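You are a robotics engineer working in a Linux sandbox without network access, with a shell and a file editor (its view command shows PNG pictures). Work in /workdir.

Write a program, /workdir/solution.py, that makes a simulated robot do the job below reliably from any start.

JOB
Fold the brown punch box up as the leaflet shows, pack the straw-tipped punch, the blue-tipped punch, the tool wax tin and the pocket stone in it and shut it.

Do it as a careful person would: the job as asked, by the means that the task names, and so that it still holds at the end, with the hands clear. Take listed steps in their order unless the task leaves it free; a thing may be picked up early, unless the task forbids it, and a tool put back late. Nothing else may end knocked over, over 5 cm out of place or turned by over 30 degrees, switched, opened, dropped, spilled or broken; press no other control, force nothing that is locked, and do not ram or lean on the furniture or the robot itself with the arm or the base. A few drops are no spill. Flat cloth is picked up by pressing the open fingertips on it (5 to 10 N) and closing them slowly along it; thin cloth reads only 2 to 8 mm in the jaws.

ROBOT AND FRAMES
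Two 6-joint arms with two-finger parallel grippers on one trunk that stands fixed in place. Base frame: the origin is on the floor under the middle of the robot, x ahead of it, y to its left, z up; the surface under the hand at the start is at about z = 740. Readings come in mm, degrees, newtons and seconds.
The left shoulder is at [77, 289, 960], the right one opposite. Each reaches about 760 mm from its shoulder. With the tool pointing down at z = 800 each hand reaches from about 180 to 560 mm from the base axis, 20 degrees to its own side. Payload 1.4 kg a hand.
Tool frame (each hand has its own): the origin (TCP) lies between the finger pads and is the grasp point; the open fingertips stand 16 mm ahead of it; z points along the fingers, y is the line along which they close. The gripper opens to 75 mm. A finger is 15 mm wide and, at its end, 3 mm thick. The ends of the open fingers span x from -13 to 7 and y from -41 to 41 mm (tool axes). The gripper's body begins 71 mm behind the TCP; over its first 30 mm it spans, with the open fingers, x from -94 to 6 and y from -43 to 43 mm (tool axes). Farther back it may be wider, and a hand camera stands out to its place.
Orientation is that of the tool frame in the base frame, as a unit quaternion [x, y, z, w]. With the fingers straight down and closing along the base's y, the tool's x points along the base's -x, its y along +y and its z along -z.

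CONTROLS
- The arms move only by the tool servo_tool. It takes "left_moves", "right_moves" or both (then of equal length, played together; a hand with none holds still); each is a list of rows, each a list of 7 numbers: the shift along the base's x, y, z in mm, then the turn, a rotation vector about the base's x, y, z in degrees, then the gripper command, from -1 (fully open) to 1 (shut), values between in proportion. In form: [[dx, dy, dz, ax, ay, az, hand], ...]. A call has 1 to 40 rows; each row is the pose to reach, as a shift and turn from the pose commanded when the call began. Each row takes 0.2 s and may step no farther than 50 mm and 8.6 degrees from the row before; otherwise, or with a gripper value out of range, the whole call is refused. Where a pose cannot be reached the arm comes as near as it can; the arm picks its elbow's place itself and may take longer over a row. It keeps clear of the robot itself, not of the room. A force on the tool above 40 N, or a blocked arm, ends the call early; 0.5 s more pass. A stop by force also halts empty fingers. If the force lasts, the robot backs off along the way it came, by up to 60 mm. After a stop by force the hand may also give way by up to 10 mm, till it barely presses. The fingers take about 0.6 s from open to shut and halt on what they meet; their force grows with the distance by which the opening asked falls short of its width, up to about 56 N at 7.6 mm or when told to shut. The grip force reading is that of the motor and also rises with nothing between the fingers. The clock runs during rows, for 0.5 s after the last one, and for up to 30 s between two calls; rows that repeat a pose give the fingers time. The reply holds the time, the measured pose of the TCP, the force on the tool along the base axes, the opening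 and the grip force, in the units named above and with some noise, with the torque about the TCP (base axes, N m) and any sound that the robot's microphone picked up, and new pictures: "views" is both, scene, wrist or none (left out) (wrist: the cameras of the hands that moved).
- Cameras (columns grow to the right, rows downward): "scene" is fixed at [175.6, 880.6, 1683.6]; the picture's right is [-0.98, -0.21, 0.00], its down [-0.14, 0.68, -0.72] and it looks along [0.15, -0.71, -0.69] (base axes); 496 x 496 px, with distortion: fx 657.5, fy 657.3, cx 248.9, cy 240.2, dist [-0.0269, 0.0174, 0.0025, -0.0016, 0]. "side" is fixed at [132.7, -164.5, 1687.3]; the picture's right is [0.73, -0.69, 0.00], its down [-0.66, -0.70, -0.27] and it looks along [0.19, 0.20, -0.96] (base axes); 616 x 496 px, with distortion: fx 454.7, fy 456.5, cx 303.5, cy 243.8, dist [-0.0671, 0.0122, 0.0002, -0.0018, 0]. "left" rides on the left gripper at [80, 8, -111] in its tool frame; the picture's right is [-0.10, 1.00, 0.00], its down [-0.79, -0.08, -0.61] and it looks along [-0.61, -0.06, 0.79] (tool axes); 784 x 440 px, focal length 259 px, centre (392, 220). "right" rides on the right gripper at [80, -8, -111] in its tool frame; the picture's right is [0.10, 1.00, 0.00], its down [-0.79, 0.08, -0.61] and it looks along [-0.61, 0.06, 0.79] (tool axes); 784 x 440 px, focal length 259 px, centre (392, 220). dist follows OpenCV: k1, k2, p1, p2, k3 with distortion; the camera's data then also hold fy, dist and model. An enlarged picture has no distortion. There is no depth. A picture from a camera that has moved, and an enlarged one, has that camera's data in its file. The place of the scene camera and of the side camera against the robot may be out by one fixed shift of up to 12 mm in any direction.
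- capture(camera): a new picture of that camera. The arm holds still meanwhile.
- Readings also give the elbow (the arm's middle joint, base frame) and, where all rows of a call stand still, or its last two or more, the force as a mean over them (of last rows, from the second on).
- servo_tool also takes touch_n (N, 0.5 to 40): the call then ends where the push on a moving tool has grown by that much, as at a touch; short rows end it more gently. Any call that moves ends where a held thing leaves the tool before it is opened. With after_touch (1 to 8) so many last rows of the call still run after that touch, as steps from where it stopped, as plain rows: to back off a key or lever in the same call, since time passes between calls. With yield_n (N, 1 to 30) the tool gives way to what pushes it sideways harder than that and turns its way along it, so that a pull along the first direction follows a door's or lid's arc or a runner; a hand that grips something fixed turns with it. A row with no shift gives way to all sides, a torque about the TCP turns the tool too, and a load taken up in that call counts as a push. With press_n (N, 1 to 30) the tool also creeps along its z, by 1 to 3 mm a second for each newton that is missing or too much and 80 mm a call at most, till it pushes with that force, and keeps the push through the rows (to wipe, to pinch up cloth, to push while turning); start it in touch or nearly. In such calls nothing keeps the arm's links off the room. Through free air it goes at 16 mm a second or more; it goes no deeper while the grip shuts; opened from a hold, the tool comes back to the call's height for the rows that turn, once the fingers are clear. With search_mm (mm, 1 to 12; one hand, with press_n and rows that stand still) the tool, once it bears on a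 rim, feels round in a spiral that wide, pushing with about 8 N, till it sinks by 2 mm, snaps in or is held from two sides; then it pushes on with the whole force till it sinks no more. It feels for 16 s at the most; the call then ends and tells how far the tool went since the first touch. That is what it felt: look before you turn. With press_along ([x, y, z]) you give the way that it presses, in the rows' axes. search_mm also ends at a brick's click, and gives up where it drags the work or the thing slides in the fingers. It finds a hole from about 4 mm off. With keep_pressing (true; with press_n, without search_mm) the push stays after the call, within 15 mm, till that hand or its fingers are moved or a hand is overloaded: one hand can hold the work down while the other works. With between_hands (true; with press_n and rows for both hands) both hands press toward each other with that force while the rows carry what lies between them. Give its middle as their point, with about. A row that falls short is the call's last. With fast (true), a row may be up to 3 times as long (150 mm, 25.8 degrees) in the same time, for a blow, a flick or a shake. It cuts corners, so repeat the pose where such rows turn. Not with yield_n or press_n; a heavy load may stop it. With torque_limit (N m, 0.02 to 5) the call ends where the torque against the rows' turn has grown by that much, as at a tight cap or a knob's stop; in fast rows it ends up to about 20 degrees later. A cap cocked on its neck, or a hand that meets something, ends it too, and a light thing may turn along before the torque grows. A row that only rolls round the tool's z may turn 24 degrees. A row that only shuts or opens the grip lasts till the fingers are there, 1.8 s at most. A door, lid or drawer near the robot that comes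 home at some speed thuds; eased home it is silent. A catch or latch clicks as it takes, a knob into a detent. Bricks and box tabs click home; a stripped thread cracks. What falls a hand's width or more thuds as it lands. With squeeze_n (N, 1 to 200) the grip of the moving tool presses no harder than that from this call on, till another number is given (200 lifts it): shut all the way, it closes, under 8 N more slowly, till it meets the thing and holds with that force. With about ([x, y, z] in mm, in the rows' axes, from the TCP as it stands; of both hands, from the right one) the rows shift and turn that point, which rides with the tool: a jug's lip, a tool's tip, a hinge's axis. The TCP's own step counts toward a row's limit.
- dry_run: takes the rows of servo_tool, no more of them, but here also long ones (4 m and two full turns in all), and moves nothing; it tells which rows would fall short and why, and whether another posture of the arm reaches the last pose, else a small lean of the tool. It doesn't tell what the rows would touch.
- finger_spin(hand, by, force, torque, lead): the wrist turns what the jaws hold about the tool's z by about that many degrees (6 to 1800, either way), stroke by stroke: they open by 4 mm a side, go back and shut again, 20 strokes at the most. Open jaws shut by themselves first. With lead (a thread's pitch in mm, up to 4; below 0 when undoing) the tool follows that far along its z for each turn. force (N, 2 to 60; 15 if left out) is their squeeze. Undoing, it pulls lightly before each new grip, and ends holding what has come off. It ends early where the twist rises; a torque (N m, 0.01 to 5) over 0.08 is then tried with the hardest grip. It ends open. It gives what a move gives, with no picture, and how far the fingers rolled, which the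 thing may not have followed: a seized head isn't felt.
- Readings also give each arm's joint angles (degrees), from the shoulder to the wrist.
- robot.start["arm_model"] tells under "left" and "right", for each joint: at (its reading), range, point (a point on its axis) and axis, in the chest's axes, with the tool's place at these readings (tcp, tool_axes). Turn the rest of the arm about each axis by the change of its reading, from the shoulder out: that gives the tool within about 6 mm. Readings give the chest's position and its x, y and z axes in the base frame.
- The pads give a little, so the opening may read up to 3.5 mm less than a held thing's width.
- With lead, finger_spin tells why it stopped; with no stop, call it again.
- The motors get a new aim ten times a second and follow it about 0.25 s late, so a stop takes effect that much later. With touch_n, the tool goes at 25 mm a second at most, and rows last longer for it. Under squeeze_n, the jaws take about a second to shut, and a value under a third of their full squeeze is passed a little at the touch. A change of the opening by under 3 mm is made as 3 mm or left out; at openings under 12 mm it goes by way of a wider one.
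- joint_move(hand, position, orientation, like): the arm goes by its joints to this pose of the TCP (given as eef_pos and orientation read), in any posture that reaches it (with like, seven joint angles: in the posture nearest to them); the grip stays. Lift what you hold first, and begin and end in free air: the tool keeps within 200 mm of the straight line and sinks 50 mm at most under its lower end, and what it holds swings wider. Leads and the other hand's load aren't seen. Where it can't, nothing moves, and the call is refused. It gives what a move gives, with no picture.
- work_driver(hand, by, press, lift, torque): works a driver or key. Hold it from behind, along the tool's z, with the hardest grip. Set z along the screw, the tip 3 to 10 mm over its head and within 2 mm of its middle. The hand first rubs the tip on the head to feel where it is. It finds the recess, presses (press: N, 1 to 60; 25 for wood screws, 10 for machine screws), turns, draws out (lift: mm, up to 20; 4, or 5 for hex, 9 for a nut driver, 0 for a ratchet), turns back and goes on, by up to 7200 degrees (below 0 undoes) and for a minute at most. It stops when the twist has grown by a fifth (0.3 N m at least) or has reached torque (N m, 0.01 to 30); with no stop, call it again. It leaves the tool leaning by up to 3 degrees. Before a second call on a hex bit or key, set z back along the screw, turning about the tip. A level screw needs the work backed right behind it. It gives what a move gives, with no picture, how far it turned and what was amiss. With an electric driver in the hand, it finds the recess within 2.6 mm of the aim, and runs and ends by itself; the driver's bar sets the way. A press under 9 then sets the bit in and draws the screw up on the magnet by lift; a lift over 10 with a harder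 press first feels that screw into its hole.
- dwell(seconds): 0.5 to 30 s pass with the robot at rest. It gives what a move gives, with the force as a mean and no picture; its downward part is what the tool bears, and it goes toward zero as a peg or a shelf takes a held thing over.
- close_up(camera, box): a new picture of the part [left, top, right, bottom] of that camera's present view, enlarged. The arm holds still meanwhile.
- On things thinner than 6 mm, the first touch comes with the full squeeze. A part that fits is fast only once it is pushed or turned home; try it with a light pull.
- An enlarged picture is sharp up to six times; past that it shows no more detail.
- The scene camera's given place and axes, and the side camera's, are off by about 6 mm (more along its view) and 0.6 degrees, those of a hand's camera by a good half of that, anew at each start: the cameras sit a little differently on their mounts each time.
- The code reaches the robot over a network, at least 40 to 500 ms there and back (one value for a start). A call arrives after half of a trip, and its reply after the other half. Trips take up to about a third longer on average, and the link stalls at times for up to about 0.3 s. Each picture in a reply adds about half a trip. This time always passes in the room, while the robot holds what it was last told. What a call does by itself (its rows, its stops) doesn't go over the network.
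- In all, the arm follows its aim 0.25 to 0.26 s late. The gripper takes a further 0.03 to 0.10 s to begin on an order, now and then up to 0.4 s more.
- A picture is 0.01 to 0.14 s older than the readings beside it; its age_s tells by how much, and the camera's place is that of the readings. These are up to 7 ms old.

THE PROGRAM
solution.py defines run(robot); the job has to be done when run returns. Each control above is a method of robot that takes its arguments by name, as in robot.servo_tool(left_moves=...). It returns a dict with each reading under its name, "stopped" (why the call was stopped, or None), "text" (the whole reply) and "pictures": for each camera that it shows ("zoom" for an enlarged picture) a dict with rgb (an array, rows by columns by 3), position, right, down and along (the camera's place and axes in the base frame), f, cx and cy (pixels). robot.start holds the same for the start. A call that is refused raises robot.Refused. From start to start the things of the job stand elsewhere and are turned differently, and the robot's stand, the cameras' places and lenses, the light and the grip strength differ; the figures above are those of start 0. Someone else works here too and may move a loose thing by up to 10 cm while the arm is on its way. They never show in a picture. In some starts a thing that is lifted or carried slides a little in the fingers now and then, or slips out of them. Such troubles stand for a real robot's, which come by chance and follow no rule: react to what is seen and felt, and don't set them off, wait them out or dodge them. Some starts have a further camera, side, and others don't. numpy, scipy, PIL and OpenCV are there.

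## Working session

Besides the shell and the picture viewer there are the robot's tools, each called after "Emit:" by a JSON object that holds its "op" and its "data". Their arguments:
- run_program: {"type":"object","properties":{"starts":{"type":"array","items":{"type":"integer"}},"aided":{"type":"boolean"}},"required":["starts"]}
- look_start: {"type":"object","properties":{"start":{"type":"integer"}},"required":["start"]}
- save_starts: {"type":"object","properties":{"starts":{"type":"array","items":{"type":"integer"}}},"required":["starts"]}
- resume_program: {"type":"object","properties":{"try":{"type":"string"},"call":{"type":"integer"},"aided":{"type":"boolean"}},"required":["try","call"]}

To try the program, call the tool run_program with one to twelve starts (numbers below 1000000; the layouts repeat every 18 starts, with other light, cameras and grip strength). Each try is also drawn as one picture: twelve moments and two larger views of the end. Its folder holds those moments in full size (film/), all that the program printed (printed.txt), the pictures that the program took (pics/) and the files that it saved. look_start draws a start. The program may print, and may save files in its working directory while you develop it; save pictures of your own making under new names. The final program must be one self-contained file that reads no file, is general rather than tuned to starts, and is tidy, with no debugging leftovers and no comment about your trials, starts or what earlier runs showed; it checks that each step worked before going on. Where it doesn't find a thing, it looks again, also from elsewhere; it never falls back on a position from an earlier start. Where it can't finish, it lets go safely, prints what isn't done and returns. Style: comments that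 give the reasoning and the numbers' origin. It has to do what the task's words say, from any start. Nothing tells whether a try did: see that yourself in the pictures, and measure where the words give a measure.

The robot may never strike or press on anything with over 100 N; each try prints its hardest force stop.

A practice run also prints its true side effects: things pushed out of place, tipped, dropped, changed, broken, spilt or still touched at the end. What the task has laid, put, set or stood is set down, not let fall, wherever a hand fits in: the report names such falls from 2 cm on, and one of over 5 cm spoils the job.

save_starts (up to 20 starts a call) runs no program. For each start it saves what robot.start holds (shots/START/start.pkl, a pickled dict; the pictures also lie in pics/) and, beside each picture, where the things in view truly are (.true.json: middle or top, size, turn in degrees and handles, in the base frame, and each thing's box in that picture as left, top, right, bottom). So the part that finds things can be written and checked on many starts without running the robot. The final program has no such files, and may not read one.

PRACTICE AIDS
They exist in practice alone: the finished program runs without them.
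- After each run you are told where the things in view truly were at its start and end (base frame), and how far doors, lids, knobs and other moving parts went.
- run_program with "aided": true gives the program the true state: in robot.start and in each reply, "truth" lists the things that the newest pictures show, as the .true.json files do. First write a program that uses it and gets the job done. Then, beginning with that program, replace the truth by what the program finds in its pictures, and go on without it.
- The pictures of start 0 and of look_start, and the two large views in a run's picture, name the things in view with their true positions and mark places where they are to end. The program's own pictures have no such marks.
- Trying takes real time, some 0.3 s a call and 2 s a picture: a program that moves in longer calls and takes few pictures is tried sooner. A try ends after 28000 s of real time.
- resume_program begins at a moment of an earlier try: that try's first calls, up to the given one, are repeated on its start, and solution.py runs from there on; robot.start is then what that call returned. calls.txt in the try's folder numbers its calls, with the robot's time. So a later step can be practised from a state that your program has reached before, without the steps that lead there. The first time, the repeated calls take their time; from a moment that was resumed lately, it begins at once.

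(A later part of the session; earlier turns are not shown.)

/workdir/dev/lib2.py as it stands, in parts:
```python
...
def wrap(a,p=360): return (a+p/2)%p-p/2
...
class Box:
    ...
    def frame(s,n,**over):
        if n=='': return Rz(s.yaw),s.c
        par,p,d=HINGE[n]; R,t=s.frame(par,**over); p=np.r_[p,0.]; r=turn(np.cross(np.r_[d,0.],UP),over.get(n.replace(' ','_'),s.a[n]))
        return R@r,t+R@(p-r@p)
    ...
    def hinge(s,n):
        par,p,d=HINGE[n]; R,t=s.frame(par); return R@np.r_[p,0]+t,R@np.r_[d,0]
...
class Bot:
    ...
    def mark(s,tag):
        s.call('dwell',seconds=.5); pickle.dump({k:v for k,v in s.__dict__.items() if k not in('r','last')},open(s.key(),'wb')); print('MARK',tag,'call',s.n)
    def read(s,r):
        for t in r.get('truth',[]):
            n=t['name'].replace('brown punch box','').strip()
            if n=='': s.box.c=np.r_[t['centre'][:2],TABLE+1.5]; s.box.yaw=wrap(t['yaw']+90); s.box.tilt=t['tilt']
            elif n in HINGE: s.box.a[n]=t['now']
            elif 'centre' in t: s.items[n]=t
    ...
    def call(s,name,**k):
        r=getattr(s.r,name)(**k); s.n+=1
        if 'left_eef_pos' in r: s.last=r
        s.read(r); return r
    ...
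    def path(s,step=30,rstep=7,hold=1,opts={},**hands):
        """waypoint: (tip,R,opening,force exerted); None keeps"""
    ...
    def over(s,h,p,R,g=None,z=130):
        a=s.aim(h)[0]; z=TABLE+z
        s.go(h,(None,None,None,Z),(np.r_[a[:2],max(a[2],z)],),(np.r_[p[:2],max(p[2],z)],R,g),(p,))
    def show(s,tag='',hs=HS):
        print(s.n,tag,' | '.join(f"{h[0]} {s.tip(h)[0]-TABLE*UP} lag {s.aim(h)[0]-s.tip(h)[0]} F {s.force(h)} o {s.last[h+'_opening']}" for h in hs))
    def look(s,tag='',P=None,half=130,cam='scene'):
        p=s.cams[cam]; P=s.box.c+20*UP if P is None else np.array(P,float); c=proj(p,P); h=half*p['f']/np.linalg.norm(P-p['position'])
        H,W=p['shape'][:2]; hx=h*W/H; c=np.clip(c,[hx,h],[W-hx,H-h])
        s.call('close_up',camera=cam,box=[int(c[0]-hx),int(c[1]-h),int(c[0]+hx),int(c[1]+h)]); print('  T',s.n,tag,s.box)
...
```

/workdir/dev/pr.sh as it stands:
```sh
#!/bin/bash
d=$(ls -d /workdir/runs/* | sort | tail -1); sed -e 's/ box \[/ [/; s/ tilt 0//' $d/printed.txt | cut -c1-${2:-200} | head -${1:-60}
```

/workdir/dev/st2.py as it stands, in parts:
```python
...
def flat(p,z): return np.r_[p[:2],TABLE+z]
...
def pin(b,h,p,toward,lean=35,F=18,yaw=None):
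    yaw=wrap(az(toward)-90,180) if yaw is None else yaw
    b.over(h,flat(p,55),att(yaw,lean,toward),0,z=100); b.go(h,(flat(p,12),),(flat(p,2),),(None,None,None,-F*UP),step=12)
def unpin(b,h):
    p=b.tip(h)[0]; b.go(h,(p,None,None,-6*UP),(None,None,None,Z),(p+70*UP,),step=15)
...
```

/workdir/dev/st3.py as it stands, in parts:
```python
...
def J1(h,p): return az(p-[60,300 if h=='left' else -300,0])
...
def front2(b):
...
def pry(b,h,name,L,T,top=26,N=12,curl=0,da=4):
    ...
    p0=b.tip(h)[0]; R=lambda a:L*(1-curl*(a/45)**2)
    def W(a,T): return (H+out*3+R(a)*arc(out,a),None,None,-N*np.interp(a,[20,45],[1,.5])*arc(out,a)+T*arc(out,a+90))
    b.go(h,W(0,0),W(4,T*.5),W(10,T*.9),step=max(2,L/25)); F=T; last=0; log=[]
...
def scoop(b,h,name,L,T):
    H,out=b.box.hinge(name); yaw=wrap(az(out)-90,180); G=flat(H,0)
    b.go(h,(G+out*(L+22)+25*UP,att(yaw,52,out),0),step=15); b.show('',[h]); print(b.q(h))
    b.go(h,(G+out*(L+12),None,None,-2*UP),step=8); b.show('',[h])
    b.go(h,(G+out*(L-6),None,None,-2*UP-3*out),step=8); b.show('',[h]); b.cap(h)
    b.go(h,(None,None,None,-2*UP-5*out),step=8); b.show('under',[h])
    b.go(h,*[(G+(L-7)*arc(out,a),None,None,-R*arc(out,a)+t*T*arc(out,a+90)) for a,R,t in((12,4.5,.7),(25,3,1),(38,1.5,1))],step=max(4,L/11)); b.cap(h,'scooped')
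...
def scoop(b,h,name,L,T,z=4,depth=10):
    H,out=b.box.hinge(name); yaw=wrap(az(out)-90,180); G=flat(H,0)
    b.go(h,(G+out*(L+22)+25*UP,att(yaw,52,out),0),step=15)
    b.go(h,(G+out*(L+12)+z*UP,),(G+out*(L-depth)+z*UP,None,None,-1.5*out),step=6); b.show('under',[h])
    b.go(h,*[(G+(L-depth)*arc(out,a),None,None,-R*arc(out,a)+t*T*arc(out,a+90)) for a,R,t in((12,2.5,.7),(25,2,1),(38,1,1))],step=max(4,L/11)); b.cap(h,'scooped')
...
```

```bash
cd /workdir; dev/pr.sh 30
```

```text
  T 136 over [356.  -1.] yaw -1 ls=99 rs=94 lfe=18 rfe=-40 lbe=-30 rbe=-40 fw=-1 iw=2
136  l [293.4  76.   22.1] lag [ 23.1 -27.1   4.9] F [-3.2  2.3  0.8] o 0.0
  T 138 rest [354.  -2.] yaw 1 ls=91 rs=94 lfe=4 rfe=-40 lbe=-30 rbe=-40 iw=1
  T 143 over [354.  -2.] yaw 1 ls=82 rs=94 lfe=4 rfe=-40 lbe=155 rbe=-40 iw=1
143  l [384.2  57.1  23.9] lag [ 6.6 -8.   3.1] F [ 2.  -0.9  0. ] o 0.0
  T 145 rest [354.  -2.] yaw 1 ls=80 rs=94 lfe=4 rfe=-40 lbe=87 rbe=-40 iw=1
  T 148 nudge [354.  -2.] yaw 1 ls=92 rs=94 lfe=4 rfe=-40 lbe=87 rbe=-40 iw=1
  T 150 nudged [354.  -2.] yaw 1 ls=92 rs=94 lfe=4 rfe=-40 lbe=87 rbe=-40 iw=1
  T 158 over [358.  -1.] yaw 0 tilt 1 ls=92 rs=109 lfe=4 rfe=15 lbe=87 rbe=-40 fw=-4 wt=1 iw=1 bw=2
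158  r [293.7 -75.3  24.5] lag [23.8 22.9  2.5] F [-4.8 -2.4  0.4] o 0.0
  T 160 rest [356.   3.] yaw -2 tilt 1 ls=92 rs=94 lfe=4 rfe=4 lbe=87 rbe=-40 fw=-2 wt=1 iw=1 bw=1
  T 165 over [354.   5.] yaw -5 tilt 1 ls=92 rs=83 lfe=4 rfe=4 lbe=86 rbe=157 fw=-2 wt=1 iw=1 bw=1
165  r [387.3 -57.4  24.3] lag [4.7 8.6 2.7] F [ 2.3  0.2 -0.4] o 0.0
  T 167 rest [354.   5.] yaw -5 tilt 1 ls=92 rs=82 lfe=4 rfe=4 lbe=86 rbe=89 fw=-2 wt=1 iw=1 bw=1
  T 170 nudge [354.   6.] yaw -5 tilt 1 ls=92 rs=92 lfe=4 rfe=4 lbe=86 rbe=89 fw=-2 wt=1 iw=1 bw=1
  T 172 nudged [354.   6.] yaw -5 tilt 1 ls=92 rs=92 lfe=4 rfe=4 lbe=86 rbe=89 fw=-2 wt=1 iw=1 bw=1
MARK ears call 174
  T 180 pinched [355.  12.] yaw -5 ls=92 rs=92 lfe=4 rfe=4 lbe=85 rbe=89 wt=1 iw=1
  T 182 turned [383. -49.] yaw 90 ls=92 rs=92 lfe=4 rfe=4 lbe=85 rbe=89 wt=1 iw=1
  T 184 turned [384. -49.] yaw 90 ls=92 rs=92 lfe=4 rfe=4 lbe=85 rbe=89 wt=1 iw=1
  T 187 free [384. -49.] yaw 90 ls=92 rs=92 lfe=4 rfe=4 lbe=85 rbe=89 wt=1 iw=1
MARK P2 call 188
  T 202 pry [(8, 92), (11, 91), (14, 89), (16, 88), (18, 87), (19, 87), (39, 66)] F=4.3 [384. -49.] yaw 90 ls=74 rs=76 lfe=4 rfe=4 lbe=85 rbe=89 fw=1 wt=-1 iw=12
  T 204 pried [384. -49.] yaw 90 ls=74 rs=76 lfe=4 rfe=4 lbe=85 rbe=89 fw=1 wt=-1 iw=12
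206 under r [ 382.6 -195.     3.8] lag [1.3 1.  0.3] F [ 1.  -2.7 -1. ] o 0.0
  T 208 scooped [384. -49.] yaw 90 tilt 5 ls=70 rs=70 lfe=4 rfe=5 lbe=85 rbe=89 fw=-2 wt=9 iw=35 bw=5
MARK scooped call 209
  T 211 up [383. -46.] yaw 89 ls=74 rs=30 lfe=3 rfe=4 lbe=85 rbe=78 wt=8 iw=26
  T 213 level [383. -46.] yaw 89 ls=74 rs=30 lfe=3 rfe=4 lbe=85 rbe=78 wt=8 iw=26
213  r [379.  -82.6  40.4] lag [ 3.5  7.4 12.9] F [-0.1 -0.6 -1.3] o 0.0
```

```bash
cd /workdir; cat >> dev/st3.py <<'E'
def ear(b,name,top=143,F=1.6):
    B=b.box; side=HINGE[name][0]; out=B.hinge(side)[1]
    su,sv=HINGE[name][2][0],np.sign(HINGE[name][1][1]); H=B.at('',HINGE[name][1][0],sv*76.5); d=B.frame('')[0][:,0]*su; far=out[0]>0
    h='left' if d[1]>0 else 'right'; sg=np.sign(np.cross(d,-out)[2]); j=J1(h,H); phi0=j+wrap(az(d)+sg*90-j,180)-sg*90
    lv=(out*.53+d*.85) if far else (out+d)*.707
    def W(a,w=4,z=0,f=0):
        e=d*np.cos(np.radians(a))-out*np.sin(np.radians(a)); n=-d*np.sin(np.radians(a))-out*np.cos(np.radians(a))
        return (flat(H+e*37-n*w,np.interp(a,[30,70],[14,27])+z),att(np.clip(phi0+sg*a,j-98,j+98),np.interp(a,[60,110],[22,3]),lv),0,f*n)
    a=min(B.a[name],0)-10; p,R=W(a,16,50)[:2]
    b.over(h,p,R,0,z=90); b.go(h,W(a,16),step=15)
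    b.go(h,*[W(x,f=F) for x in np.linspace(a,top,16)],step=8); b.call('dwell',seconds=2); b.cap(h,'over'); b.show('',[h])
    b.go(h,*[W(x,8) for x in np.linspace(top,70,6)],W(70,8,60),step=10); b.cap(h,'rest')
def nudge(b,h,name):
    B=b.box; H,out=B.hinge(name); j=J1(h,H); d=B.frame('')[0][:,0]*(1 if h=='left' else -1)
    R=att(np.clip(az(d),j-98,j+98),15,(out*.53+d*.85) if out[0]>0 else (out+d)*.707); p=H+d*20
    b.over(h,flat(p+out*32,30),R,0,z=80); b.go(h,(flat(p+out*6,30),),(None,None,None,-3*out),step=6,hold=3); b.cap(h,'nudge')
    b.go(h,(flat(p+out*25,30),None,None,Z),(flat(p+out*25,80),),step=15); b.cap(h,'nudged')
def ears(b):
    B=b.box
    b.go('right',(flat(B.at('',-120,0),130),att(0)))
    pin(b,'right',B.at('',-80,0),-Y,25,14)
    ear(b,'right back ear'); ear(b,'left back ear')
    unpin(b,'right'); pin(b,'left',B.at('',80,0),Y,25,14)
    ear(b,'right front ear'); ear(b,'left front ear');  b.go('right',(flat(B.at('',-120,0),110),att(0))); unpin(b,'left')
    pin(b,'left',B.at('',0,0),Y,30,16)
    nudge(b,'right','left side'); nudge(b,'right','right side'); b.go('right',(flat(B.at('',-170,0),110),att(0)))
E
cat > solution.py <<'E'
import sys; sys.path.insert(0,'/workdir/dev')
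from st3 import *
def run(robot):
    b=Bot(robot); B=b.box
    ears(b); b.mark('ears')
    if min(B.a['left front ear'],B.a['right front ear'])<70: return
    pry(b,'right','front wall',93,2.8,top=42,N=7,curl=.04,da=6)
    scoop(b,'right','front wall',91,2.6); b.mark('scooped'); front2(b); b.mark('front')
E
```

```text
(no output)
```

Emit:
{"op": "resume_program", "data": {"try": "033_start13", "call": 143, "aided": true}}

```text
start 13: the program ran to its end; ended at 417 s after 85 calls; force stops 0; side effects: punch box is still touched; punch box right side is still touched; picture: runs/035_start13/film.png
truly, at the start (base frame, mm): brown punch box middle [360.0, -50.0, 741.0], turned -93.0 degrees; straw-tipped punch middle [471.0, 128.0, 749.0], turned -31.0 degrees; brown punch box inside top [361.0, -50.0, 743.0], turned -93.0 degrees; blue-tipped punch middle [395.0, 243.0, 748.0], turned -146.0 degrees; tool wax tin middle [406.0, -231.0, 749.0], turned -53.0 degrees; pocket stone middle [499.0, -212.0, 748.0], turned -100.0 degrees; brown punch box right side middle [354.0, -149.0, 741.0], turned to -0.0 degrees (shut 90.0, open 0.0); brown punch box left front ear middle [276.0, 54.0, 741.0], turned to -0.0 degrees (shut 90.0, open 0.0); brown punch box left side middle [365.0, 49.0, 741.0], turned to -0.0 degrees (shut 90.0, open 0.0); brown punch box right back ear middle [440.0, -154.0, 741.0], turned to 0.0 degrees (shut 90.0, open 0.0); brown punch box right front ear middle [265.0, -144.0, 741.0], turned to -0.0 degrees (shut 90.0, open 0.0); brown punch box left back ear middle [451.0, 44.0, 741.0], turned to 0.0 degrees (shut 90.0, open 0.0); brown punch box front wall middle [273.0, -45.0, 741.0], turned to -0.0 degrees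 (shut 90.0, open 0.0); brown punch box back wall middle [446.0, -55.0, 741.0], turned to -0.0 degrees (shut 90.0, open 0.0); brown punch box wall top middle [247.0, -44.0, 741.0], turned to -0.0 degrees (shut 90.0, open 0.0); brown punch box inner wall middle [222.0, -42.0, 741.0], turned to -0.0 degrees (shut 90.0, open 0.0)
truly, at the end (base frame, mm): brown punch box middle [386.0, -50.0, 741.0], turned 0.0 degrees; straw-tipped punch middle [528.0, 226.0, 749.0], turned -1.0 degrees; brown punch box inside top [386.0, -48.0, 743.0], turned 0.0 degrees; blue-tipped punch middle [537.0, 281.0, 748.0], turned -180.0 degrees; tool wax tin middle [505.0, -331.0, 749.0], turned -53.0 degrees; pocket stone middle [521.0, -241.0, 748.0], turned -179.0 degrees; brown punch box right back ear middle [436.0, 15.0, 763.0], turned to 81.1 degrees (shut 90.0, open 0.0); brown punch box right side middle [461.0, -49.0, 764.0], turned to 91.9 degrees (shut 90.0, open 0.0); brown punch box left back ear middle [334.0, 16.0, 763.0], turned to 78.6 degrees (shut 90.0, open 0.0); brown punch box back wall middle [385.0, 37.0, 741.0], turned to 0.1 degrees (shut 90.0, open 0.0); brown punch box left side middle [310.0, -50.0, 764.0], turned to 91.5 degrees (shut 90.0, open 0.0); brown punch box right front ear middle [434.0, -115.0, 763.0], turned to 79.2 degrees (shut 90.0, open 0.0); brown punch box left front ear middle [339.0, -113.0, 763.0], turned to 85.3 degrees (shut 90.0, open 0.0); brown punch box front wall middle [386.0, -137.0, 742.0], turned to 0.0 degrees (shut 90.0, open 0.0); brown punch box wall top middle [386.0, -162.0, 742.0], turned to -0.1 degrees (shut 90.0, open 0.0); brown punch box inner wall middle [387.0, -188.0, 742.0], turned to 0.0 degrees (shut 90.0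, open 0.0)
truly, parts that move: brown punch box right side turns from 90 (shut) to 0 (open) degrees: -0 at the start, -0 to 93.9 on the way, 91.9 at the end; brown punch box left front ear turns from 90 (shut) to 0 (open) degrees: -0 at the start, -30.1 to 151.4 on the way, 85.3 at the end; brown punch box left side turns from 90 (shut) to 0 (open) degrees: -0 at the start, -0 to 92 on the way, 91.5 at the end; brown punch box right back ear turns from 90 (shut) to 0 (open) degrees: 0 at the start, -40 to 144.3 on the way, 81.1 at the end; brown punch box right front ear turns from 90 (shut) to 0 (open) degrees: -0 at the start, -40 to 142.1 on the way, 79.2 at the end; brown punch box left back ear turns from 90 (shut) to 0 (open) degrees: 0 at the start, -30.2 to 139.9 on the way, 78.6 at the end; brown punch box front wall turns from 90 (shut) to 0 (open) degrees: -0 at the start, -0 to 5.9 on the way, 0 at the end; brown punch box back wall turns from 90 (shut) to 0 (open) degrees: -0 at the start, -0.7 to 0.9 on the way, 0.1 at the end
s=82 rs=82 lfe=-30 rfe=80 lbe=79 rbe=81
  T 175 over box [386. -50.] yaw 90 tilt 1 ls=83 rs=82 lfe=151 rfe=80 lbe=79 rbe=81 bw=1
175  r [329.4 -82.5  28.1] lag [ 5.6 -0.8 -1.1] F [ 0.1 -0.9  1.8] o 0.0
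  T 177 rest box [386. -50.] yaw 90 tilt 0 ls=83 rs=82 lfe=85 rfe=80 lbe=79 rbe=81
  T 184 nudge box [386. -50.] yaw 90 tilt 0 ls=92 rs=82 lfe=85 rfe=80 lbe=79 rbe=81
  T 186 nudged box [386. -50.] yaw 90 tilt 0 ls=92 rs=82 lfe=85 rfe=80 lbe=79 rbe=81
  T 189 nudge box [386. -50.] yaw 90 tilt 0 ls=92 rs=92 lfe=85 rfe=80 lbe=79 rbe=81
  T 191 nudged box [386. -50.] yaw 90 tilt 0 ls=92 rs=92 lfe=85 rfe=80 lbe=79 rbe=81
MARK ears call 193
  T 199 pry [(10, 92), (22, 71)] F=2.8 box [386. -50.] yaw 90 tilt 0 ls=92 rs=91 lfe=85 rfe=80 lbe=79 rbe=81
  T 201 pried box [386. -50.] yaw 90 tilt 0 ls=92 rs=91 lfe=85 rfe=80 lbe=79 rbe=81
203 under r [ 385.4 -203.8    4.1] lag [ 0.5  8.8 -0.1] F [ 0.4 -5.   0.3] o 0.0
  T 205 scooped box [386. -50.] yaw 90 tilt 0 ls=92 rs=91 lfe=85 rfe=80 lbe=79 rbe=81
MARK scooped call 206
  T 208 up box [386. -50.] yaw 90 tilt 0 ls=92 rs=91 lfe=85 rfe=80 lbe=79 rbe=81
  T 210 level box [386. -50.] yaw 90 tilt 0 ls=92 rs=91 lfe=85 rfe=80 lbe=79 rbe=81
210  r [384.3 -87.5  40.1] lag [ 1.7  8.2 13.2] F [-1.3 -0.9  0.3] o 0.0
  T 211  box [386. -50.] yaw 90 tilt 0 ls=92 rs=91 lfe=85 rfe=80 lbe=79 rbe=81
  T 213 open box [386. -50.] yaw 90 tilt 0 ls=92 rs=91 lfe=85 rfe=80 lbe=79 rbe=81
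213  r [ 383.8 -106.5   37.5] lag [ 2.2  5.5 13. ] F [-0.6  0.8 -0.4] o 43.5
  T 215 down 110 box [386. -50.] yaw 90 tilt 0 ls=92 rs=91 lfe=85 rfe=80 lbe=79 rbe=81
215  r [ 384.8 -104.7   27.8] lag [ 1.2  4.1 14.3] F [-1.8 -0.4  0.4] o 43.5
  T 217 down 125 box [386. -50.] yaw 90 tilt 0 ls=92 rs=91 lfe=85 rfe=80 lbe=79 rbe=81
217  r [ 384.1 -104.9   21.1] lag [ 1.9  3.5 13. ] F [ 0.4 -0.5  0.8] o 39.7
  T 219 down 140 box [386. -50.] yaw 90 tilt 0 ls=92 rs=92 lfe=85 rfe=79 lbe=79 rbe=81
219  r [ 385.3 -105.8   15.4] lag [ 0.7  3.9 11.8] F [-0.6  0.1  0.8] o 29.4
[]
  T 221 shut box [386. -50.] yaw 90 tilt 0 ls=92 rs=92 lfe=85 rfe=86 lbe=79 rbe=81
221  r [ 382.9 -110.    13.2] lag [ 3.1 -0.6  2.3] F [0.2 1.  2.9] o 0.0
  T 222  box [386. -50.] yaw 90 tilt 0 ls=92 rs=92 lfe=85 rfe=86 lbe=79 rbe=81
  T 224 released box [386. -50.] yaw 90 tilt 0 ls=92 rs=92 lfe=85 rfe=79 lbe=79 rbe=81
  T 226 free box [386. -50.] yaw 90 tilt 0 ls=92 rs=92 lfe=85 rfe=79 lbe=79 rbe=81
  T 227  box [386. -50.] yaw 90 tilt 0 ls=92 rs=92 lfe=85 rfe=79 lbe=79 rbe=81
MARK front call 228
```

```bash
cd /workdir; dev/pr.sh 18
```

```text
  T 151 over [386. -50.] yaw 90 tilt 1 ls=91 rs=83 lfe=-30 rfe=-40 lbe=-30 rbe=144 bw=-1
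151  l [440.3  -9.4  24.6] lag [-3.8 -5.9  2.4] F [ 0.3  1.  -1.5] o 0.0
  T 153 rest [386. -50.] yaw 90 ls=91 rs=83 lfe=-30 rfe=-40 lbe=-30 rbe=81
  T 158 over [386. -50.] yaw 90 ls=82 rs=83 lfe=-30 rfe=-40 lbe=140 rbe=81
158  l [331.  -21.3  30.1] lag [ 3.9  5.1 -3.1] F [0.8 1.4 0.4] o 0.0
  T 160 rest [386. -50.] yaw 90 ls=82 rs=83 lfe=-30 rfe=-40 lbe=79 rbe=81
  T 168 over [386. -50.] yaw 90 tilt 1 ls=82 rs=79 lfe=-30 rfe=142 lbe=79 rbe=81 bw=1
168  r [443.8 -79.9  27.2] lag [-6.8 -3.5 -0.2] F [-0.8 -0.4 -0.3] o 0.0
  T 170 rest [386. -50.] yaw 90 ls=82 rs=82 lfe=-30 rfe=80 lbe=79 rbe=81
  T 175 over [386. -50.] yaw 90 tilt 1 ls=83 rs=82 lfe=151 rfe=80 lbe=79 rbe=81 bw=1
175  r [329.4 -82.5  28.1] lag [ 5.6 -0.8 -1.1] F [ 0.1 -0.9  1.8] o 0.0
  T 177 rest [386. -50.] yaw 90 ls=83 rs=82 lfe=85 rfe=80 lbe=79 rbe=81
  T 184 nudge [386. -50.] yaw 90 ls=92 rs=82 lfe=85 rfe=80 lbe=79 rbe=81
  T 186 nudged [386. -50.] yaw 90 ls=92 rs=82 lfe=85 rfe=80 lbe=79 rbe=81
  T 189 nudge [386. -50.] yaw 90 ls=92 rs=92 lfe=85 rfe=80 lbe=79 rbe=81
  T 191 nudged [386. -50.] yaw 90 ls=92 rs=92 lfe=85 rfe=80 lbe=79 rbe=81
MARK ears call 193
  T 199 pry [(10, 92), (22, 71)] F=2.8 [386. -50.] yaw 90 ls=92 rs=91 lfe=85 rfe=80 lbe=79 rbe=81
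```

```bash
cd /workdir; sed -i 's/-N\*np.interp(a,\[20,45\],\[1,.5\])/-N*np.interp(a,[15,35],[1,.45 if curl else 1])/' dev/st3.py; cat > solution.py <<'E'
import sys; sys.path.insert(0,'/workdir/dev')
from st3 import *
def run(robot):
    b=Bot(robot); B=b.box
    for k in range(3):
        pry(b,'right','front wall',93,2.8,top=42,N=11,curl=.04,da=6)
        if B.a['front wall']*2+B.a['wall top']>10: break
    scoop(b,'right','front wall',91,2.6); b.mark('scooped'); front2(b); b.mark('front')
E
```

```text
(no output)
```

Emit:
{"op": "resume_program", "data": {"try": "035_start13", "call": 193, "aided": true}}

```text
start 13: the program ran to its end; ended at 427 s after 42 calls; force stops 0; side effects: punch box is still touched; picture: runs/036_start13/film.png
truly, at the start (base frame, mm): brown punch box middle [360.0, -50.0, 741.0], turned -93.0 degrees; straw-tipped punch middle [471.0, 128.0, 749.0], turned -31.0 degrees; brown punch box inside top [361.0, -50.0, 743.0], turned -93.0 degrees; blue-tipped punch middle [395.0, 243.0, 748.0], turned -146.0 degrees; tool wax tin middle [406.0, -231.0, 749.0], turned -53.0 degrees; pocket stone middle [499.0, -212.0, 748.0], turned -100.0 degrees; brown punch box right side middle [354.0, -149.0, 741.0], turned to -0.0 degrees (shut 90.0, open 0.0); brown punch box left front ear middle [276.0, 54.0, 741.0], turned to -0.0 degrees (shut 90.0, open 0.0); brown punch box left side middle [365.0, 49.0, 741.0], turned to -0.0 degrees (shut 90.0, open 0.0); brown punch box right back ear middle [440.0, -154.0, 741.0], turned to 0.0 degrees (shut 90.0, open 0.0); brown punch box right front ear middle [265.0, -144.0, 741.0], turned to -0.0 degrees (shut 90.0, open 0.0); brown punch box left back ear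 middle [451.0, 44.0, 741.0], turned to 0.0 degrees (shut 90.0, open 0.0); brown punch box front wall middle [273.0, -45.0, 741.0], turned to -0.0 degrees (shut 90.0, open 0.0); brown punch box back wall middle [446.0, -55.0, 741.0], turned to -0.0 degrees (shut 90.0, open 0.0); brown punch box wall top middle [247.0, -44.0, 741.0], turned to -0.0 degrees (shut 90.0, open 0.0); brown punch box inner wall middle [222.0, -42.0, 741.0], turned to -0.0 degrees (shut 90.0, open 0.0)
truly, at the end (base frame, mm): brown punch box middle [386.0, -50.0, 741.0], turned 0.0 degrees; straw-tipped punch middle [528.0, 226.0, 749.0], turned -1.0 degrees; brown punch box inside top [386.0, -48.0, 743.0], turned 0.0 degrees; blue-tipped punch middle [537.0, 281.0, 748.0], turned -180.0 degrees; tool wax tin middle [505.0, -331.0, 749.0], turned -53.0 degrees; pocket stone middle [521.0, -241.0, 748.0], turned -179.0 degrees; brown punch box inner wall middle [386.0, -146.0, 789.0], turned to 1.5 degrees (shut 90.0, open 0.0); brown punch box right back ear middle [436.0, 15.0, 763.0], turned to 81.1 degrees (shut 90.0, open 0.0); brown punch box right side middle [462.0, -49.0, 764.0], turned to 90.8 degrees (shut 90.0, open 0.0); brown punch box left back ear middle [334.0, 16.0, 764.0], turned to 78.5 degrees (shut 90.0, open 0.0); brown punch box back wall middle [385.0, 37.0, 741.0], turned to 0.1 degrees (shut 90.0, open 0.0); brown punch box left side middle [309.0, -50.0, 764.0], turned to 90.8 degrees (shut 90.0, open 0.0); brown punch box wall top middle [386.0, -153.0, 764.0], turned to 79.7 degrees (shut 90.0, open 0.0); brown punch box right front ear middle [434.0, -112.0, 764.0], turned to 86.1 degrees (shut 90.0, open 0.0); brown punch box left front ear middle [338.0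, -113.0, 764.0], turned to 85.9 degrees (shut 90.0, open 0.0); brown punch box front wall middle [386.0, -134.0, 751.0], turned to 25.3 degrees (shut 90.0, open 0.0)
truly, parts that move: brown punch box right side turns from 90 (shut) to 0 (open) degrees: -0 at the start, -0 to 93.7 on the way, 90.8 at the end; brown punch box left front ear turns from 90 (shut) to 0 (open) degrees: -0 at the start, -30.1 to 151.4 on the way, 85.9 at the end; brown punch box left side turns from 90 (shut) to 0 (open) degrees: -0 at the start, -0 to 92 on the way, 90.8 at the end; brown punch box right back ear turns from 90 (shut) to 0 (open) degrees: 0 at the start, -40 to 144.3 on the way, 81.1 at the end; brown punch box right front ear turns from 90 (shut) to 0 (open) degrees: -0 at the start, -39.9 to 142.1 on the way, 86.1 at the end; brown punch box left back ear turns from 90 (shut) to 0 (open) degrees: 0 at the start, -30.2 to 139.9 on the way, 78.5 at the end; brown punch box front wall turns from 90 (shut) to 0 (open) degrees: -0 at the start, -0.1 to 90.6 on the way, 25.3 at the end; brown punch box back wall turns from 90 (shut) to 0 (open) degrees: -0 at the start, -0.7 to 0.9 on the way, 0.1 at the end
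  T 206 pry [(10, 92), (15, 92), (20, 91), (25, 91), (28, 91), (32, 92), (36, 91), (40, 91), (45, 91)] F=3.3 box [386. -50.] yaw 90 tilt 0 ls=90 rs=87 lfe=85 rfe=81 lbe=79 rbe=81 fw=33 wt=15 iw=14
  T 208 pried box [386. -50.] yaw 90 tilt 0 ls=90 rs=87 lfe=85 rfe=80 lbe=79 rbe=81 fw=12
210 under r [ 382.7 -192.     5.1] lag [ 3.3 -3.  -1. ] F [-1.8  0.6  0.4] o 0.0
  T 212 scooped box [386. -50.] yaw 90 tilt 0 ls=90 rs=86 lfe=86 rfe=81 lbe=79 rbe=81 fw=36 wt=6 iw=5
MARK scooped call 213
  T 215 up box [386. -50.] yaw 90 tilt 0 ls=89 rs=84 lfe=90 rfe=90 lbe=79 rbe=81 fw=91 wt=6 iw=5
  T 217 level box [386. -50.] yaw 90 tilt 0 ls=89 rs=88 lfe=90 rfe=95 lbe=79 rbe=81 fw=90 wt=76 iw=12
217  r [387.  -77.8  49.7] lag [-1.  -1.5  3.7] F [-0.8  0.3  3.8] o 0.0
  T 218  box [386. -50.] yaw 90 tilt 0 ls=89 rs=88 lfe=90 rfe=95 lbe=79 rbe=81 fw=90 wt=76 iw=12
  T 220 open box [386. -50.] yaw 90 tilt 0 ls=90 rs=90 lfe=86 rfe=86 lbe=79 rbe=81 fw=34 wt=106 iw=9
220  r [ 388.  -104.1   45.6] lag [-2.   3.1  4.9] F [-1.6 -0.7  3.5] o 43.8
  T 222 down 110 box [386. -50.] yaw 90 tilt 0 ls=90 rs=90 lfe=85 rfe=85 lbe=79 rbe=81 fw=25 wt=114 iw=9
222  r [ 387.3 -109.    36.9] lag [-1.3  8.4  5.2] F [-2.  -1.6  4.3] o 41.0
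  T 224 down 125 box [386. -50.] yaw 90 tilt 0 ls=91 rs=91 lfe=86 rfe=86 lbe=78 rbe=81 fw=22 wt=118 iw=8
224  r [ 387.1 -111.6   34.3] lag [-1.1 10.3 -0.2] F [-0.3 -2.   6.7] o 38.1
  T 226 down 140 box [386. -50.] yaw 90 tilt 0 ls=92 rs=92 lfe=90 rfe=90 lbe=78 rbe=81 fw=13 wt=129 iw=7
226  r [ 386.9 -116.6   26.9] lag [-0.9 14.7  0.3] F [ 0.  -1.1  4.7] o 30.4
[]
  T 228 shut box [386. -50.] yaw 90 tilt 0 ls=92 rs=92 lfe=86 rfe=86 lbe=78 rbe=81 wt=142 iw=2
228  r [ 386.9 -121.9   24.2] lag [-0.9 11.3 -8.7] F [-0.7 -1.4  7.5] o 9.0
  T 229  box [386. -50.] yaw 90 tilt 0 ls=92 rs=92 lfe=86 rfe=86 lbe=78 rbe=81 wt=142 iw=2
  T 231 released box [386. -50.] yaw 90 tilt 0 ls=91 rs=92 lfe=87 rfe=87 lbe=78 rbe=81 fw=2 wt=139 iw=5
  T 233 free box [386. -50.] yaw 90 tilt 0 ls=91 rs=91 lfe=86 rfe=86 lbe=78 rbe=81 fw=25 wt=80 iw=2
  T 234  box [386. -50.] yaw 90 tilt 0 ls=91 rs=91 lfe=86 rfe=86 lbe=78 rbe=81 fw=25 wt=80 iw=2
MARK front call 235
```

```bash
cd /workdir; cat >> dev/st3.py <<'E'
def sounds(b): return [l for l in b.last['text'].split('\n') if 'sound' in l or 'click' in l or 'heard' in l]
def front2(b):
    B=b.box; h='right'; H,out=B.hinge('front wall'); yaw=wrap(az(out)-90,180)
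    def W(fw,t1,t2,lean,F,g,s=29,w=-3,Fi=0):
        o=dict(front_wall=fw,wall_top=t1,inner_wall=t2); R,t=B.frame('inner wall',**o)
        return (B.at('inner wall',-115.8-s,0,w,**o)+arc(out,-lean)*(g/2+1.5*(g>0)),att(yaw,lean,out),g,F*R[:,2]-Fi*out)
    b.go(h,W(45,6,6,48,2.6,0),W(55,6,6,42,2.6,21),W(65,6,6,38,2.6,42),W(90,6,6,35,3,42),step=6); b.cap(h,'up')
    b.go(h,W(90,25,12,32,4,42),W(90,50,12,28,4,42,Fi=1),W(90,78,12,22,4,42,w=-2,Fi=2),step=6,hold=3); b.cap(h,'level'); b.show('',[h]); b.look()
    def D(z,lean,g,Fd): return (B.at('',-65.5,0,z-1.5)-arc(out,-lean)*g/2,att(yaw,lean,out),g,-Fd*UP-3*out)
    for a in ((32,12,39,7),(28,4,36,9),(24,0,32,10),(21,0,26,9)):
        b.go(h,D(*a),step=4,hold=3); b.cap(h,f'down {a}'); b.show('',[h])
    b.go(h,(B.at('',-60.6,0,17),None,0,-4*UP),step=3,hold=5,opts=dict(squeeze_n=45)); print(sounds(b)); b.cap(h,'shut'); b.show('',[h]); b.look()
    b.go(h,(None,None,30,Z),hold=4,opts=dict(squeeze_n=200)); b.cap(h,'released'); b.go(h,(b.aim(h)[0]+70*UP,)); b.cap(h,'free'); b.look()
E
cat > solution.py <<'E'
import sys; sys.path.insert(0,'/workdir/dev')
from st3 import *
def run(robot):
    b=Bot(robot); B=b.box
    front2(b); b.mark('front')
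E
```

```text
(no output)
```

Emit:
{"op": "resume_program", "data": {"try": "036_start13", "call": 213, "aided": true}}

```text
start 13: the program crashed; ended at 419 s after 13 calls; force stops 0; side effects: punch box front is still touched; punch box inner is still touched; picture: runs/037_start13/film.png
truly, at the start (base frame, mm): brown punch box middle [360.0, -50.0, 741.0], turned -93.0 degrees; straw-tipped punch middle [471.0, 128.0, 749.0], turned -31.0 degrees; brown punch box inside top [361.0, -50.0, 743.0], turned -93.0 degrees; blue-tipped punch middle [395.0, 243.0, 748.0], turned -146.0 degrees; tool wax tin middle [406.0, -231.0, 749.0], turned -53.0 degrees; pocket stone middle [499.0, -212.0, 748.0], turned -100.0 degrees; brown punch box right side middle [354.0, -149.0, 741.0], turned to -0.0 degrees (shut 90.0, open 0.0); brown punch box left front ear middle [276.0, 54.0, 741.0], turned to -0.0 degrees (shut 90.0, open 0.0); brown punch box left side middle [365.0, 49.0, 741.0], turned to -0.0 degrees (shut 90.0, open 0.0); brown punch box right back ear middle [440.0, -154.0, 741.0], turned to 0.0 degrees (shut 90.0, open 0.0); brown punch box right front ear middle [265.0, -144.0, 741.0], turned to -0.0 degrees (shut 90.0, open 0.0); brown punch box left back ear middle [451.0, 44.0, 741.0], turned to 0.0 degrees (shut 90.0, open 0.0); brown punch box front wall middle [273.0, -45.0, 741.0], turned to -0.0 degrees (shut 90.0, open 0.0); brown punch box back wall middle [446.0, -55.0, 741.0], turned to -0.0 degrees (shut 90.0, open 0.0); brown punch box wall top middle [247.0, -44.0, 741.0], turned to -0.0 degrees (shut 90.0, open 0.0); brown punch box inner wall middle [222.0, -42.0, 741.0], turned to -0.0 degrees (shut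 90.0, open 0.0)
truly, at the end (base frame, mm): brown punch box middle [384.0, -51.0, 742.0], turned 0.0 degrees; straw-tipped punch middle [528.0, 226.0, 749.0], turned -1.0 degrees; brown punch box inside top [384.0, -49.0, 743.0], turned 0.0 degrees; blue-tipped punch middle [537.0, 281.0, 748.0], turned -180.0 degrees; tool wax tin middle [505.0, -331.0, 749.0], turned -53.0 degrees; pocket stone middle [521.0, -241.0, 748.0], turned -179.0 degrees; brown punch box inner wall middle [384.0, -97.0, 766.0], turned to 54.0 degrees (shut 90.0, open 0.0); brown punch box front wall middle [384.0, -115.0, 765.0], turned to 90.4 degrees (shut 90.0, open 0.0); brown punch box wall top middle [384.0, -111.0, 787.0], turned to 97.4 degrees (shut 90.0, open 0.0); brown punch box left front ear middle [336.0, -112.0, 764.0], turned to 89.8 degrees (shut 90.0, open 0.0); brown punch box right front ear middle [432.0, -111.0, 764.0], turned to 89.8 degrees (shut 90.0, open 0.0); brown punch box right side middle [460.0, -50.0, 764.0], turned to 90.4 degrees (shut 90.0, open 0.0); brown punch box right back ear middle [435.0, 14.0, 764.0], turned to 81.1 degrees (shut 90.0, open 0.0); brown punch box back wall middle [383.0, 36.0, 741.0], turned to 0.2 degrees (shut 90.0, open 0.0); brown punch box left back ear middle [332.0, 15.0, 764.0], turned to 78.5 degrees (shut 90.0, open 0.0); brown punch box left side middle [307.0, -51.0, 764.0], turned to 90.0 degrees (shut 90.0, open 0.0)
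truly, parts that move: brown punch box right side turns from 90 (shut) to 0 (open) degrees: -0 at the start, -0 to 91.6 on the way, 90.4 at the end; brown punch box left front ear turns from 90 (shut) to 0 (open) degrees: -0 at the start, -0 to 91 on the way, 89.8 at the end; brown punch box left side turns from 90 (shut) to 0 (open) degrees: -0 at the start, -0 to 91.9 on the way, 90 at the end; brown punch box right back ear turns from 90 (shut) to 0 (open) degrees: 0 at the start, 0 to 81.1 on the way, 81.1 at the end; brown punch box right front ear turns from 90 (shut) to 0 (open) degrees: -0 at the start, -0 to 95.1 on the way, 89.8 at the end; brown punch box left back ear turns from 90 (shut) to 0 (open) degrees: 0 at the start, 0 to 78.6 on the way, 78.5 at the end; brown punch box front wall turns from 90 (shut) to 0 (open) degrees: -0 at the start, -0 to 90.6 on the way, 90.4 at the end; brown punch box back wall turns from 90 (shut) to 0 (open) degrees: -0 at the start, -0 to 0.2 on the way, 0.2 at the end
  T 215 up box [386. -50.] yaw 90 tilt 0 ls=89 rs=84 lfe=90 rfe=90 lbe=79 rbe=81 fw=91 wt=6 iw=5
  T 217 level box [386. -50.] yaw 90 tilt 0 ls=89 rs=87 lfe=91 rfe=95 lbe=79 rbe=81 fw=91 wt=71 iw=12
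217  r [384.8 -97.1  43.8] lag [ 1.2 -2.2 -2.2] F [-1.6 -1.5  3.4] o 42.6
  T 218  box [386. -50.] yaw 90 tilt 0 ls=89 rs=87 lfe=91 rfe=95 lbe=79 rbe=81 fw=91 wt=71 iw=12
  T 220 down (32, 12, 39, 7) box [386. -50.] yaw 90 tilt 0 ls=90 rs=90 lfe=90 rfe=93 lbe=79 rbe=81 fw=90 wt=95 iw=11
220  r [385.6 -94.5  33. ] lag [ 0.4 -1.9  3. ] F [-1.6 -2.6  4.3] o 39.4
  T 222 down (28, 4, 36, 9) box [386. -50.] yaw 90 tilt 0 ls=90 rs=90 lfe=90 rfe=91 lbe=79 rbe=81 fw=91 wt=98 iw=23
222  r [386.4 -95.1  27. ] lag [-0.4 -2.4  2.2] F [-0.9 -2.4  7.3] o 36.8
  T 224 down (24, 0, 32, 10) box [386. -50.] yaw 90 tilt 0 ls=90 rs=90 lfe=90 rfe=90 lbe=79 rbe=81 fw=90 wt=98 iw=43
224  r [386.7 -98.   18.8] lag [-0.7 -1.5  5.2] F [-0.1 -2.8  5.3] o 30.7
225 stop l [387.3 -53.7   5.7] lag [0. 0. 0.] F [ 1.2 -0.4  0.9] o 0.0 | r [ 384.9 -103.1   15.9] lag [0. 0. 0.] F [-1.1 -1.4 -0.1] o 26.6
[36.  50.6 90.5 16.9 64.8 37.7] [27.5 46.5 88.4 48.1 89.4 29.6] [-0.1, -0.01, 0.02] [0.06, -0.03, 0.07]
  T 226  box [384. -51.] yaw 90 tilt 0 ls=90 rs=90 lfe=90 rfe=90 lbe=78 rbe=81 fw=90 wt=97 iw=54
Traceback (most recent call last):
  File "solution.py", line 5, in run
    front2(b); b.mark('front')
    ~~~~~~^^^
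  File "/workdir/dev/st3.py", line 175, in front2
    b.go(h,D(*a),step=4,hold=3); b.cap(h,f'down {a}'); b.show('',[h])
    ~~~~^^^^^^^^^^^^^^^^^^^^^^^
  File "/workdir/dev/lib2.py", line 111, in go
    def go(s,h,*w,**k): return s.path(**{h:list(w)},**k)
                               ~~~~~~^^^^^^^^^^^^^^^^^^^
  File "/workdir/dev/lib2.py", line 109, in path
    raise RuntimeError('STOP '+str(r['stopped']))
RuntimeError: STOP stopped in row 3 (right hand): the held thing left the tool; the commanded pose is now the measured one
```

```bash
cd /workdir; python3 - <<'E'
s=open('dev/st3.py').read()
s=s.replace("((32,12,39,7),(28,4,36,9),(24,0,32,10),(21,0,26,9))","((32,12,39,7),(28,4,36,9),(24,0,36,9))")
s=s.replace("""    b.go(h,(B.at('',-60.6,0,17),None,0,-4*UP),step=3,hold=5,opts=dict(squeeze_n=45)); print(sounds(b))""","""    unpin(b,'left'); b.cap(h,'unpinned'); b.call('servo_tool',right_moves=[[0,0,0,0,0,0,1]]*4,squeeze_n=45); b.grip[h]=0; print(b.last['text'])""")
open('dev/st3.py','w').write(s)
E
```

```text
(no output)
```

Emit:
{"op": "resume_program", "data": {"try": "036_start13", "call": 213, "aided": true}}

```text
start 13: the program crashed; ended at 420 s after 13 calls; force stops 0; side effects: punch box is still touched; punch box front is still touched; punch box inner is still touched; picture: runs/038_start13/film.png
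truly, at the start (base frame, mm): brown punch box middle [360.0, -50.0, 741.0], turned -93.0 degrees; straw-tipped punch middle [471.0, 128.0, 749.0], turned -31.0 degrees; brown punch box inside top [361.0, -50.0, 743.0], turned -93.0 degrees; blue-tipped punch middle [395.0, 243.0, 748.0], turned -146.0 degrees; tool wax tin middle [406.0, -231.0, 749.0], turned -53.0 degrees; pocket stone middle [499.0, -212.0, 748.0], turned -100.0 degrees; brown punch box right side middle [354.0, -149.0, 741.0], turned to -0.0 degrees (shut 90.0, open 0.0); brown punch box left front ear middle [276.0, 54.0, 741.0], turned to -0.0 degrees (shut 90.0, open 0.0); brown punch box left side middle [365.0, 49.0, 741.0], turned to -0.0 degrees (shut 90.0, open 0.0); brown punch box right back ear middle [440.0, -154.0, 741.0], turned to 0.0 degrees (shut 90.0, open 0.0); brown punch box right front ear middle [265.0, -144.0, 741.0], turned to -0.0 degrees (shut 90.0, open 0.0); brown punch box left back ear middle [451.0, 44.0, 741.0], turned to 0.0 degrees (shut 90.0, open 0.0); brown punch box front wall middle [273.0, -45.0, 741.0], turned to -0.0 degrees (shut 90.0, open 0.0); brown punch box back wall middle [446.0, -55.0, 741.0], turned to -0.0 degrees (shut 90.0, open 0.0); brown punch box wall top middle [247.0, -44.0, 741.0], turned to -0.0 degrees (shut 90.0, open 0.0); brown punch box inner wall middle [222.0, -42.0, 741.0], turned to -0.0 degrees (shut 90.0, open 0.0)
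truly, at the end (base frame, mm): brown punch box middle [386.0, -50.0, 741.0], turned 0.0 degrees; straw-tipped punch middle [528.0, 226.0, 749.0], turned -1.0 degrees; brown punch box inside top [386.0, -48.0, 743.0], turned 0.0 degrees; blue-tipped punch middle [537.0, 281.0, 748.0], turned -180.0 degrees; tool wax tin middle [505.0, -331.0, 749.0], turned -53.0 degrees; pocket stone middle [521.0, -241.0, 748.0], turned -179.0 degrees; brown punch box inner wall middle [386.0, -92.0, 769.0], turned to 39.2 degrees (shut 90.0, open 0.0); brown punch box wall top middle [386.0, -110.0, 786.0], turned to 98.2 degrees (shut 90.0, open 0.0); brown punch box front wall middle [386.0, -113.0, 764.0], turned to 90.5 degrees (shut 90.0, open 0.0); brown punch box left front ear middle [338.0, -111.0, 764.0], turned to 90.0 degrees (shut 90.0, open 0.0); brown punch box right front ear middle [434.0, -110.0, 764.0], turned to 90.0 degrees (shut 90.0, open 0.0); brown punch box right back ear middle [436.0, 16.0, 764.0], turned to 81.1 degrees (shut 90.0, open 0.0); brown punch box right side middle [462.0, -49.0, 764.0], turned to 90.3 degrees (shut 90.0, open 0.0); brown punch box left back ear middle [334.0, 16.0, 764.0], turned to 78.5 degrees (shut 90.0, open 0.0); brown punch box back wall middle [385.0, 37.0, 742.0], turned to 0.1 degrees (shut 90.0, open 0.0); brown punch box left side middle [309.0, -50.0, 764.0], turned to 90.0 degrees (shut 90.0, open 0.0)
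truly, parts that move: brown punch box right side turns from 90 (shut) to 0 (open) degrees: -0 at the start, -0 to 90.3 on the way, 90.3 at the end; brown punch box left front ear turns from 90 (shut) to 0 (open) degrees: -0 at the start, -0 to 91.1 on the way, 90 at the end; brown punch box left side turns from 90 (shut) to 0 (open) degrees: -0 at the start, -0 to 90 on the way, 90 at the end; brown punch box right back ear turns from 90 (shut) to 0 (open) degrees: 0 at the start, 0 to 81.1 on the way, 81.1 at the end; brown punch box right front ear turns from 90 (shut) to 0 (open) degrees: -0 at the start, -0 to 95.2 on the way, 90 at the end; brown punch box left back ear turns from 90 (shut) to 0 (open) degrees: 0 at the start, 0 to 78.6 on the way, 78.5 at the end; brown punch box front wall turns from 90 (shut) to 0 (open) degrees: -0 at the start, -0 to 90.7 on the way, 90.5 at the end; brown punch box back wall turns from 90 (shut) to 0 (open) degrees: -0 at the start, -0 to 0.1 on the way, 0.1 at the end
 -50.] yaw 90 tilt 0 ls=89 rs=84 lfe=90 rfe=90 lbe=79 rbe=81 fw=90 wt=6 iw=5
  T 217 level box [386. -50.] yaw 90 tilt 0 ls=89 rs=87 lfe=91 rfe=95 lbe=79 rbe=81 fw=91 wt=72 iw=12
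217  r [383.2 -98.   43.3] lag [ 2.8 -1.3 -1.8] F [-1.9 -2.   3.5] o 42.6
  T 218  box [386. -50.] yaw 90 tilt 0 ls=89 rs=87 lfe=91 rfe=95 lbe=79 rbe=81 fw=91 wt=72 iw=12
  T 220 down (32, 12, 39, 7) box [386. -50.] yaw 90 tilt 0 ls=90 rs=90 lfe=90 rfe=93 lbe=79 rbe=81 fw=90 wt=95 iw=11
220  r [384.8 -94.6  33.3] lag [ 1.2 -1.8  2.8] F [-1.6 -2.7  4.5] o 39.4
  T 222 down (28, 4, 36, 9) box [386. -50.] yaw 90 tilt 0 ls=90 rs=90 lfe=90 rfe=90 lbe=79 rbe=81 fw=90 wt=98 iw=30
222  r [385.6 -96.6  25.2] lag [ 0.4 -0.9  4. ] F [ 0.2 -1.8  7.5] o 33.3
  T 224 down (24, 0, 36, 9) box [386. -50.] yaw 90 tilt 0 ls=90 rs=90 lfe=90 rfe=90 lbe=79 rbe=81 fw=90 wt=98 iw=39
224  r [386.2 -95.6  17.4] lag [-0.2 -1.9  6.6] F [-0.3 -3.3  5.1] o 35.2
  !! 225 ['left hand out of reach, approached as far as the arm can: row 7 (row 7: the arm would meet the other arm; short by 7.0 mm and 1.0 degrees)']
225 stop l [386.3 -47.8   2.1] lag [0. 0. 0.] F [0.7 0.7 4.2] o 0.0 | r [386.2 -95.6  17.3] lag [0. 0. 0.] F [-1.1 -3.   5.4] o 35.2
[35.8 50.4 91.5 16.7 65.6 37.1] [28.  46.4 88.1 47.5 88.7 30.3] [0.06, -0.01, 0.0] [-0.05, -0.01, 0.02]
  T 226  box [386. -50.] yaw 90 tilt 0 ls=90 rs=90 lfe=90 rfe=90 lbe=78 rbe=81 fw=90 wt=98 iw=39
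Traceback (most recent call last):
  File "solution.py", line 5, in run
    front2(b); b.mark('front')
    ~~~~~~^^^
  File "/workdir/dev/st3.py", line 176, in front2
    unpin(b,'left'); b.cap(h,'unpinned'); b.call('servo_tool',right_moves=[[0,0,0,0,0,0,1]]*4,squeeze_n=45); b.grip[h]=0; print(b.last['text']); b.cap(h,'shut'); b.show('',[h]); b.look()
    ~~~~~^^^^^^^^^^
  File "/workdir/dev/st2.py", line 25, in unpin
    p=b.tip(h)[0]; b.go(h,(p,None,None,-6*UP),(None,None,None,Z),(p+70*UP,),step=15)
                   ~~~~^^^^^^^^^^^^^^^^^^^^^^^^^^^^^^^^^^^^^^^^^^^^^^^^^^^^^^^^^^^^^
  File "/workdir/dev/lib2.py", line 111, in go
    def go(s,h,*w,**k): return s.path(**{h:list(w)},**k)
                               ~~~~~~^^^^^^^^^^^^^^^^^^^
  File "/workdir/dev/lib2.py", line 109, in path
    raise RuntimeError('STOP '+str(r['stopped']))
RuntimeError: STOP None
```

```bash
cd /workdir; cat >> dev/st3.py <<'E'
def unpin(b,h):
    p,R=b.tip(h); b.go(h,(p,None,None,-6*UP),(None,None,None,Z),(p-R[:,2]*85,),step=15)
E
```

```text
(no output)
```

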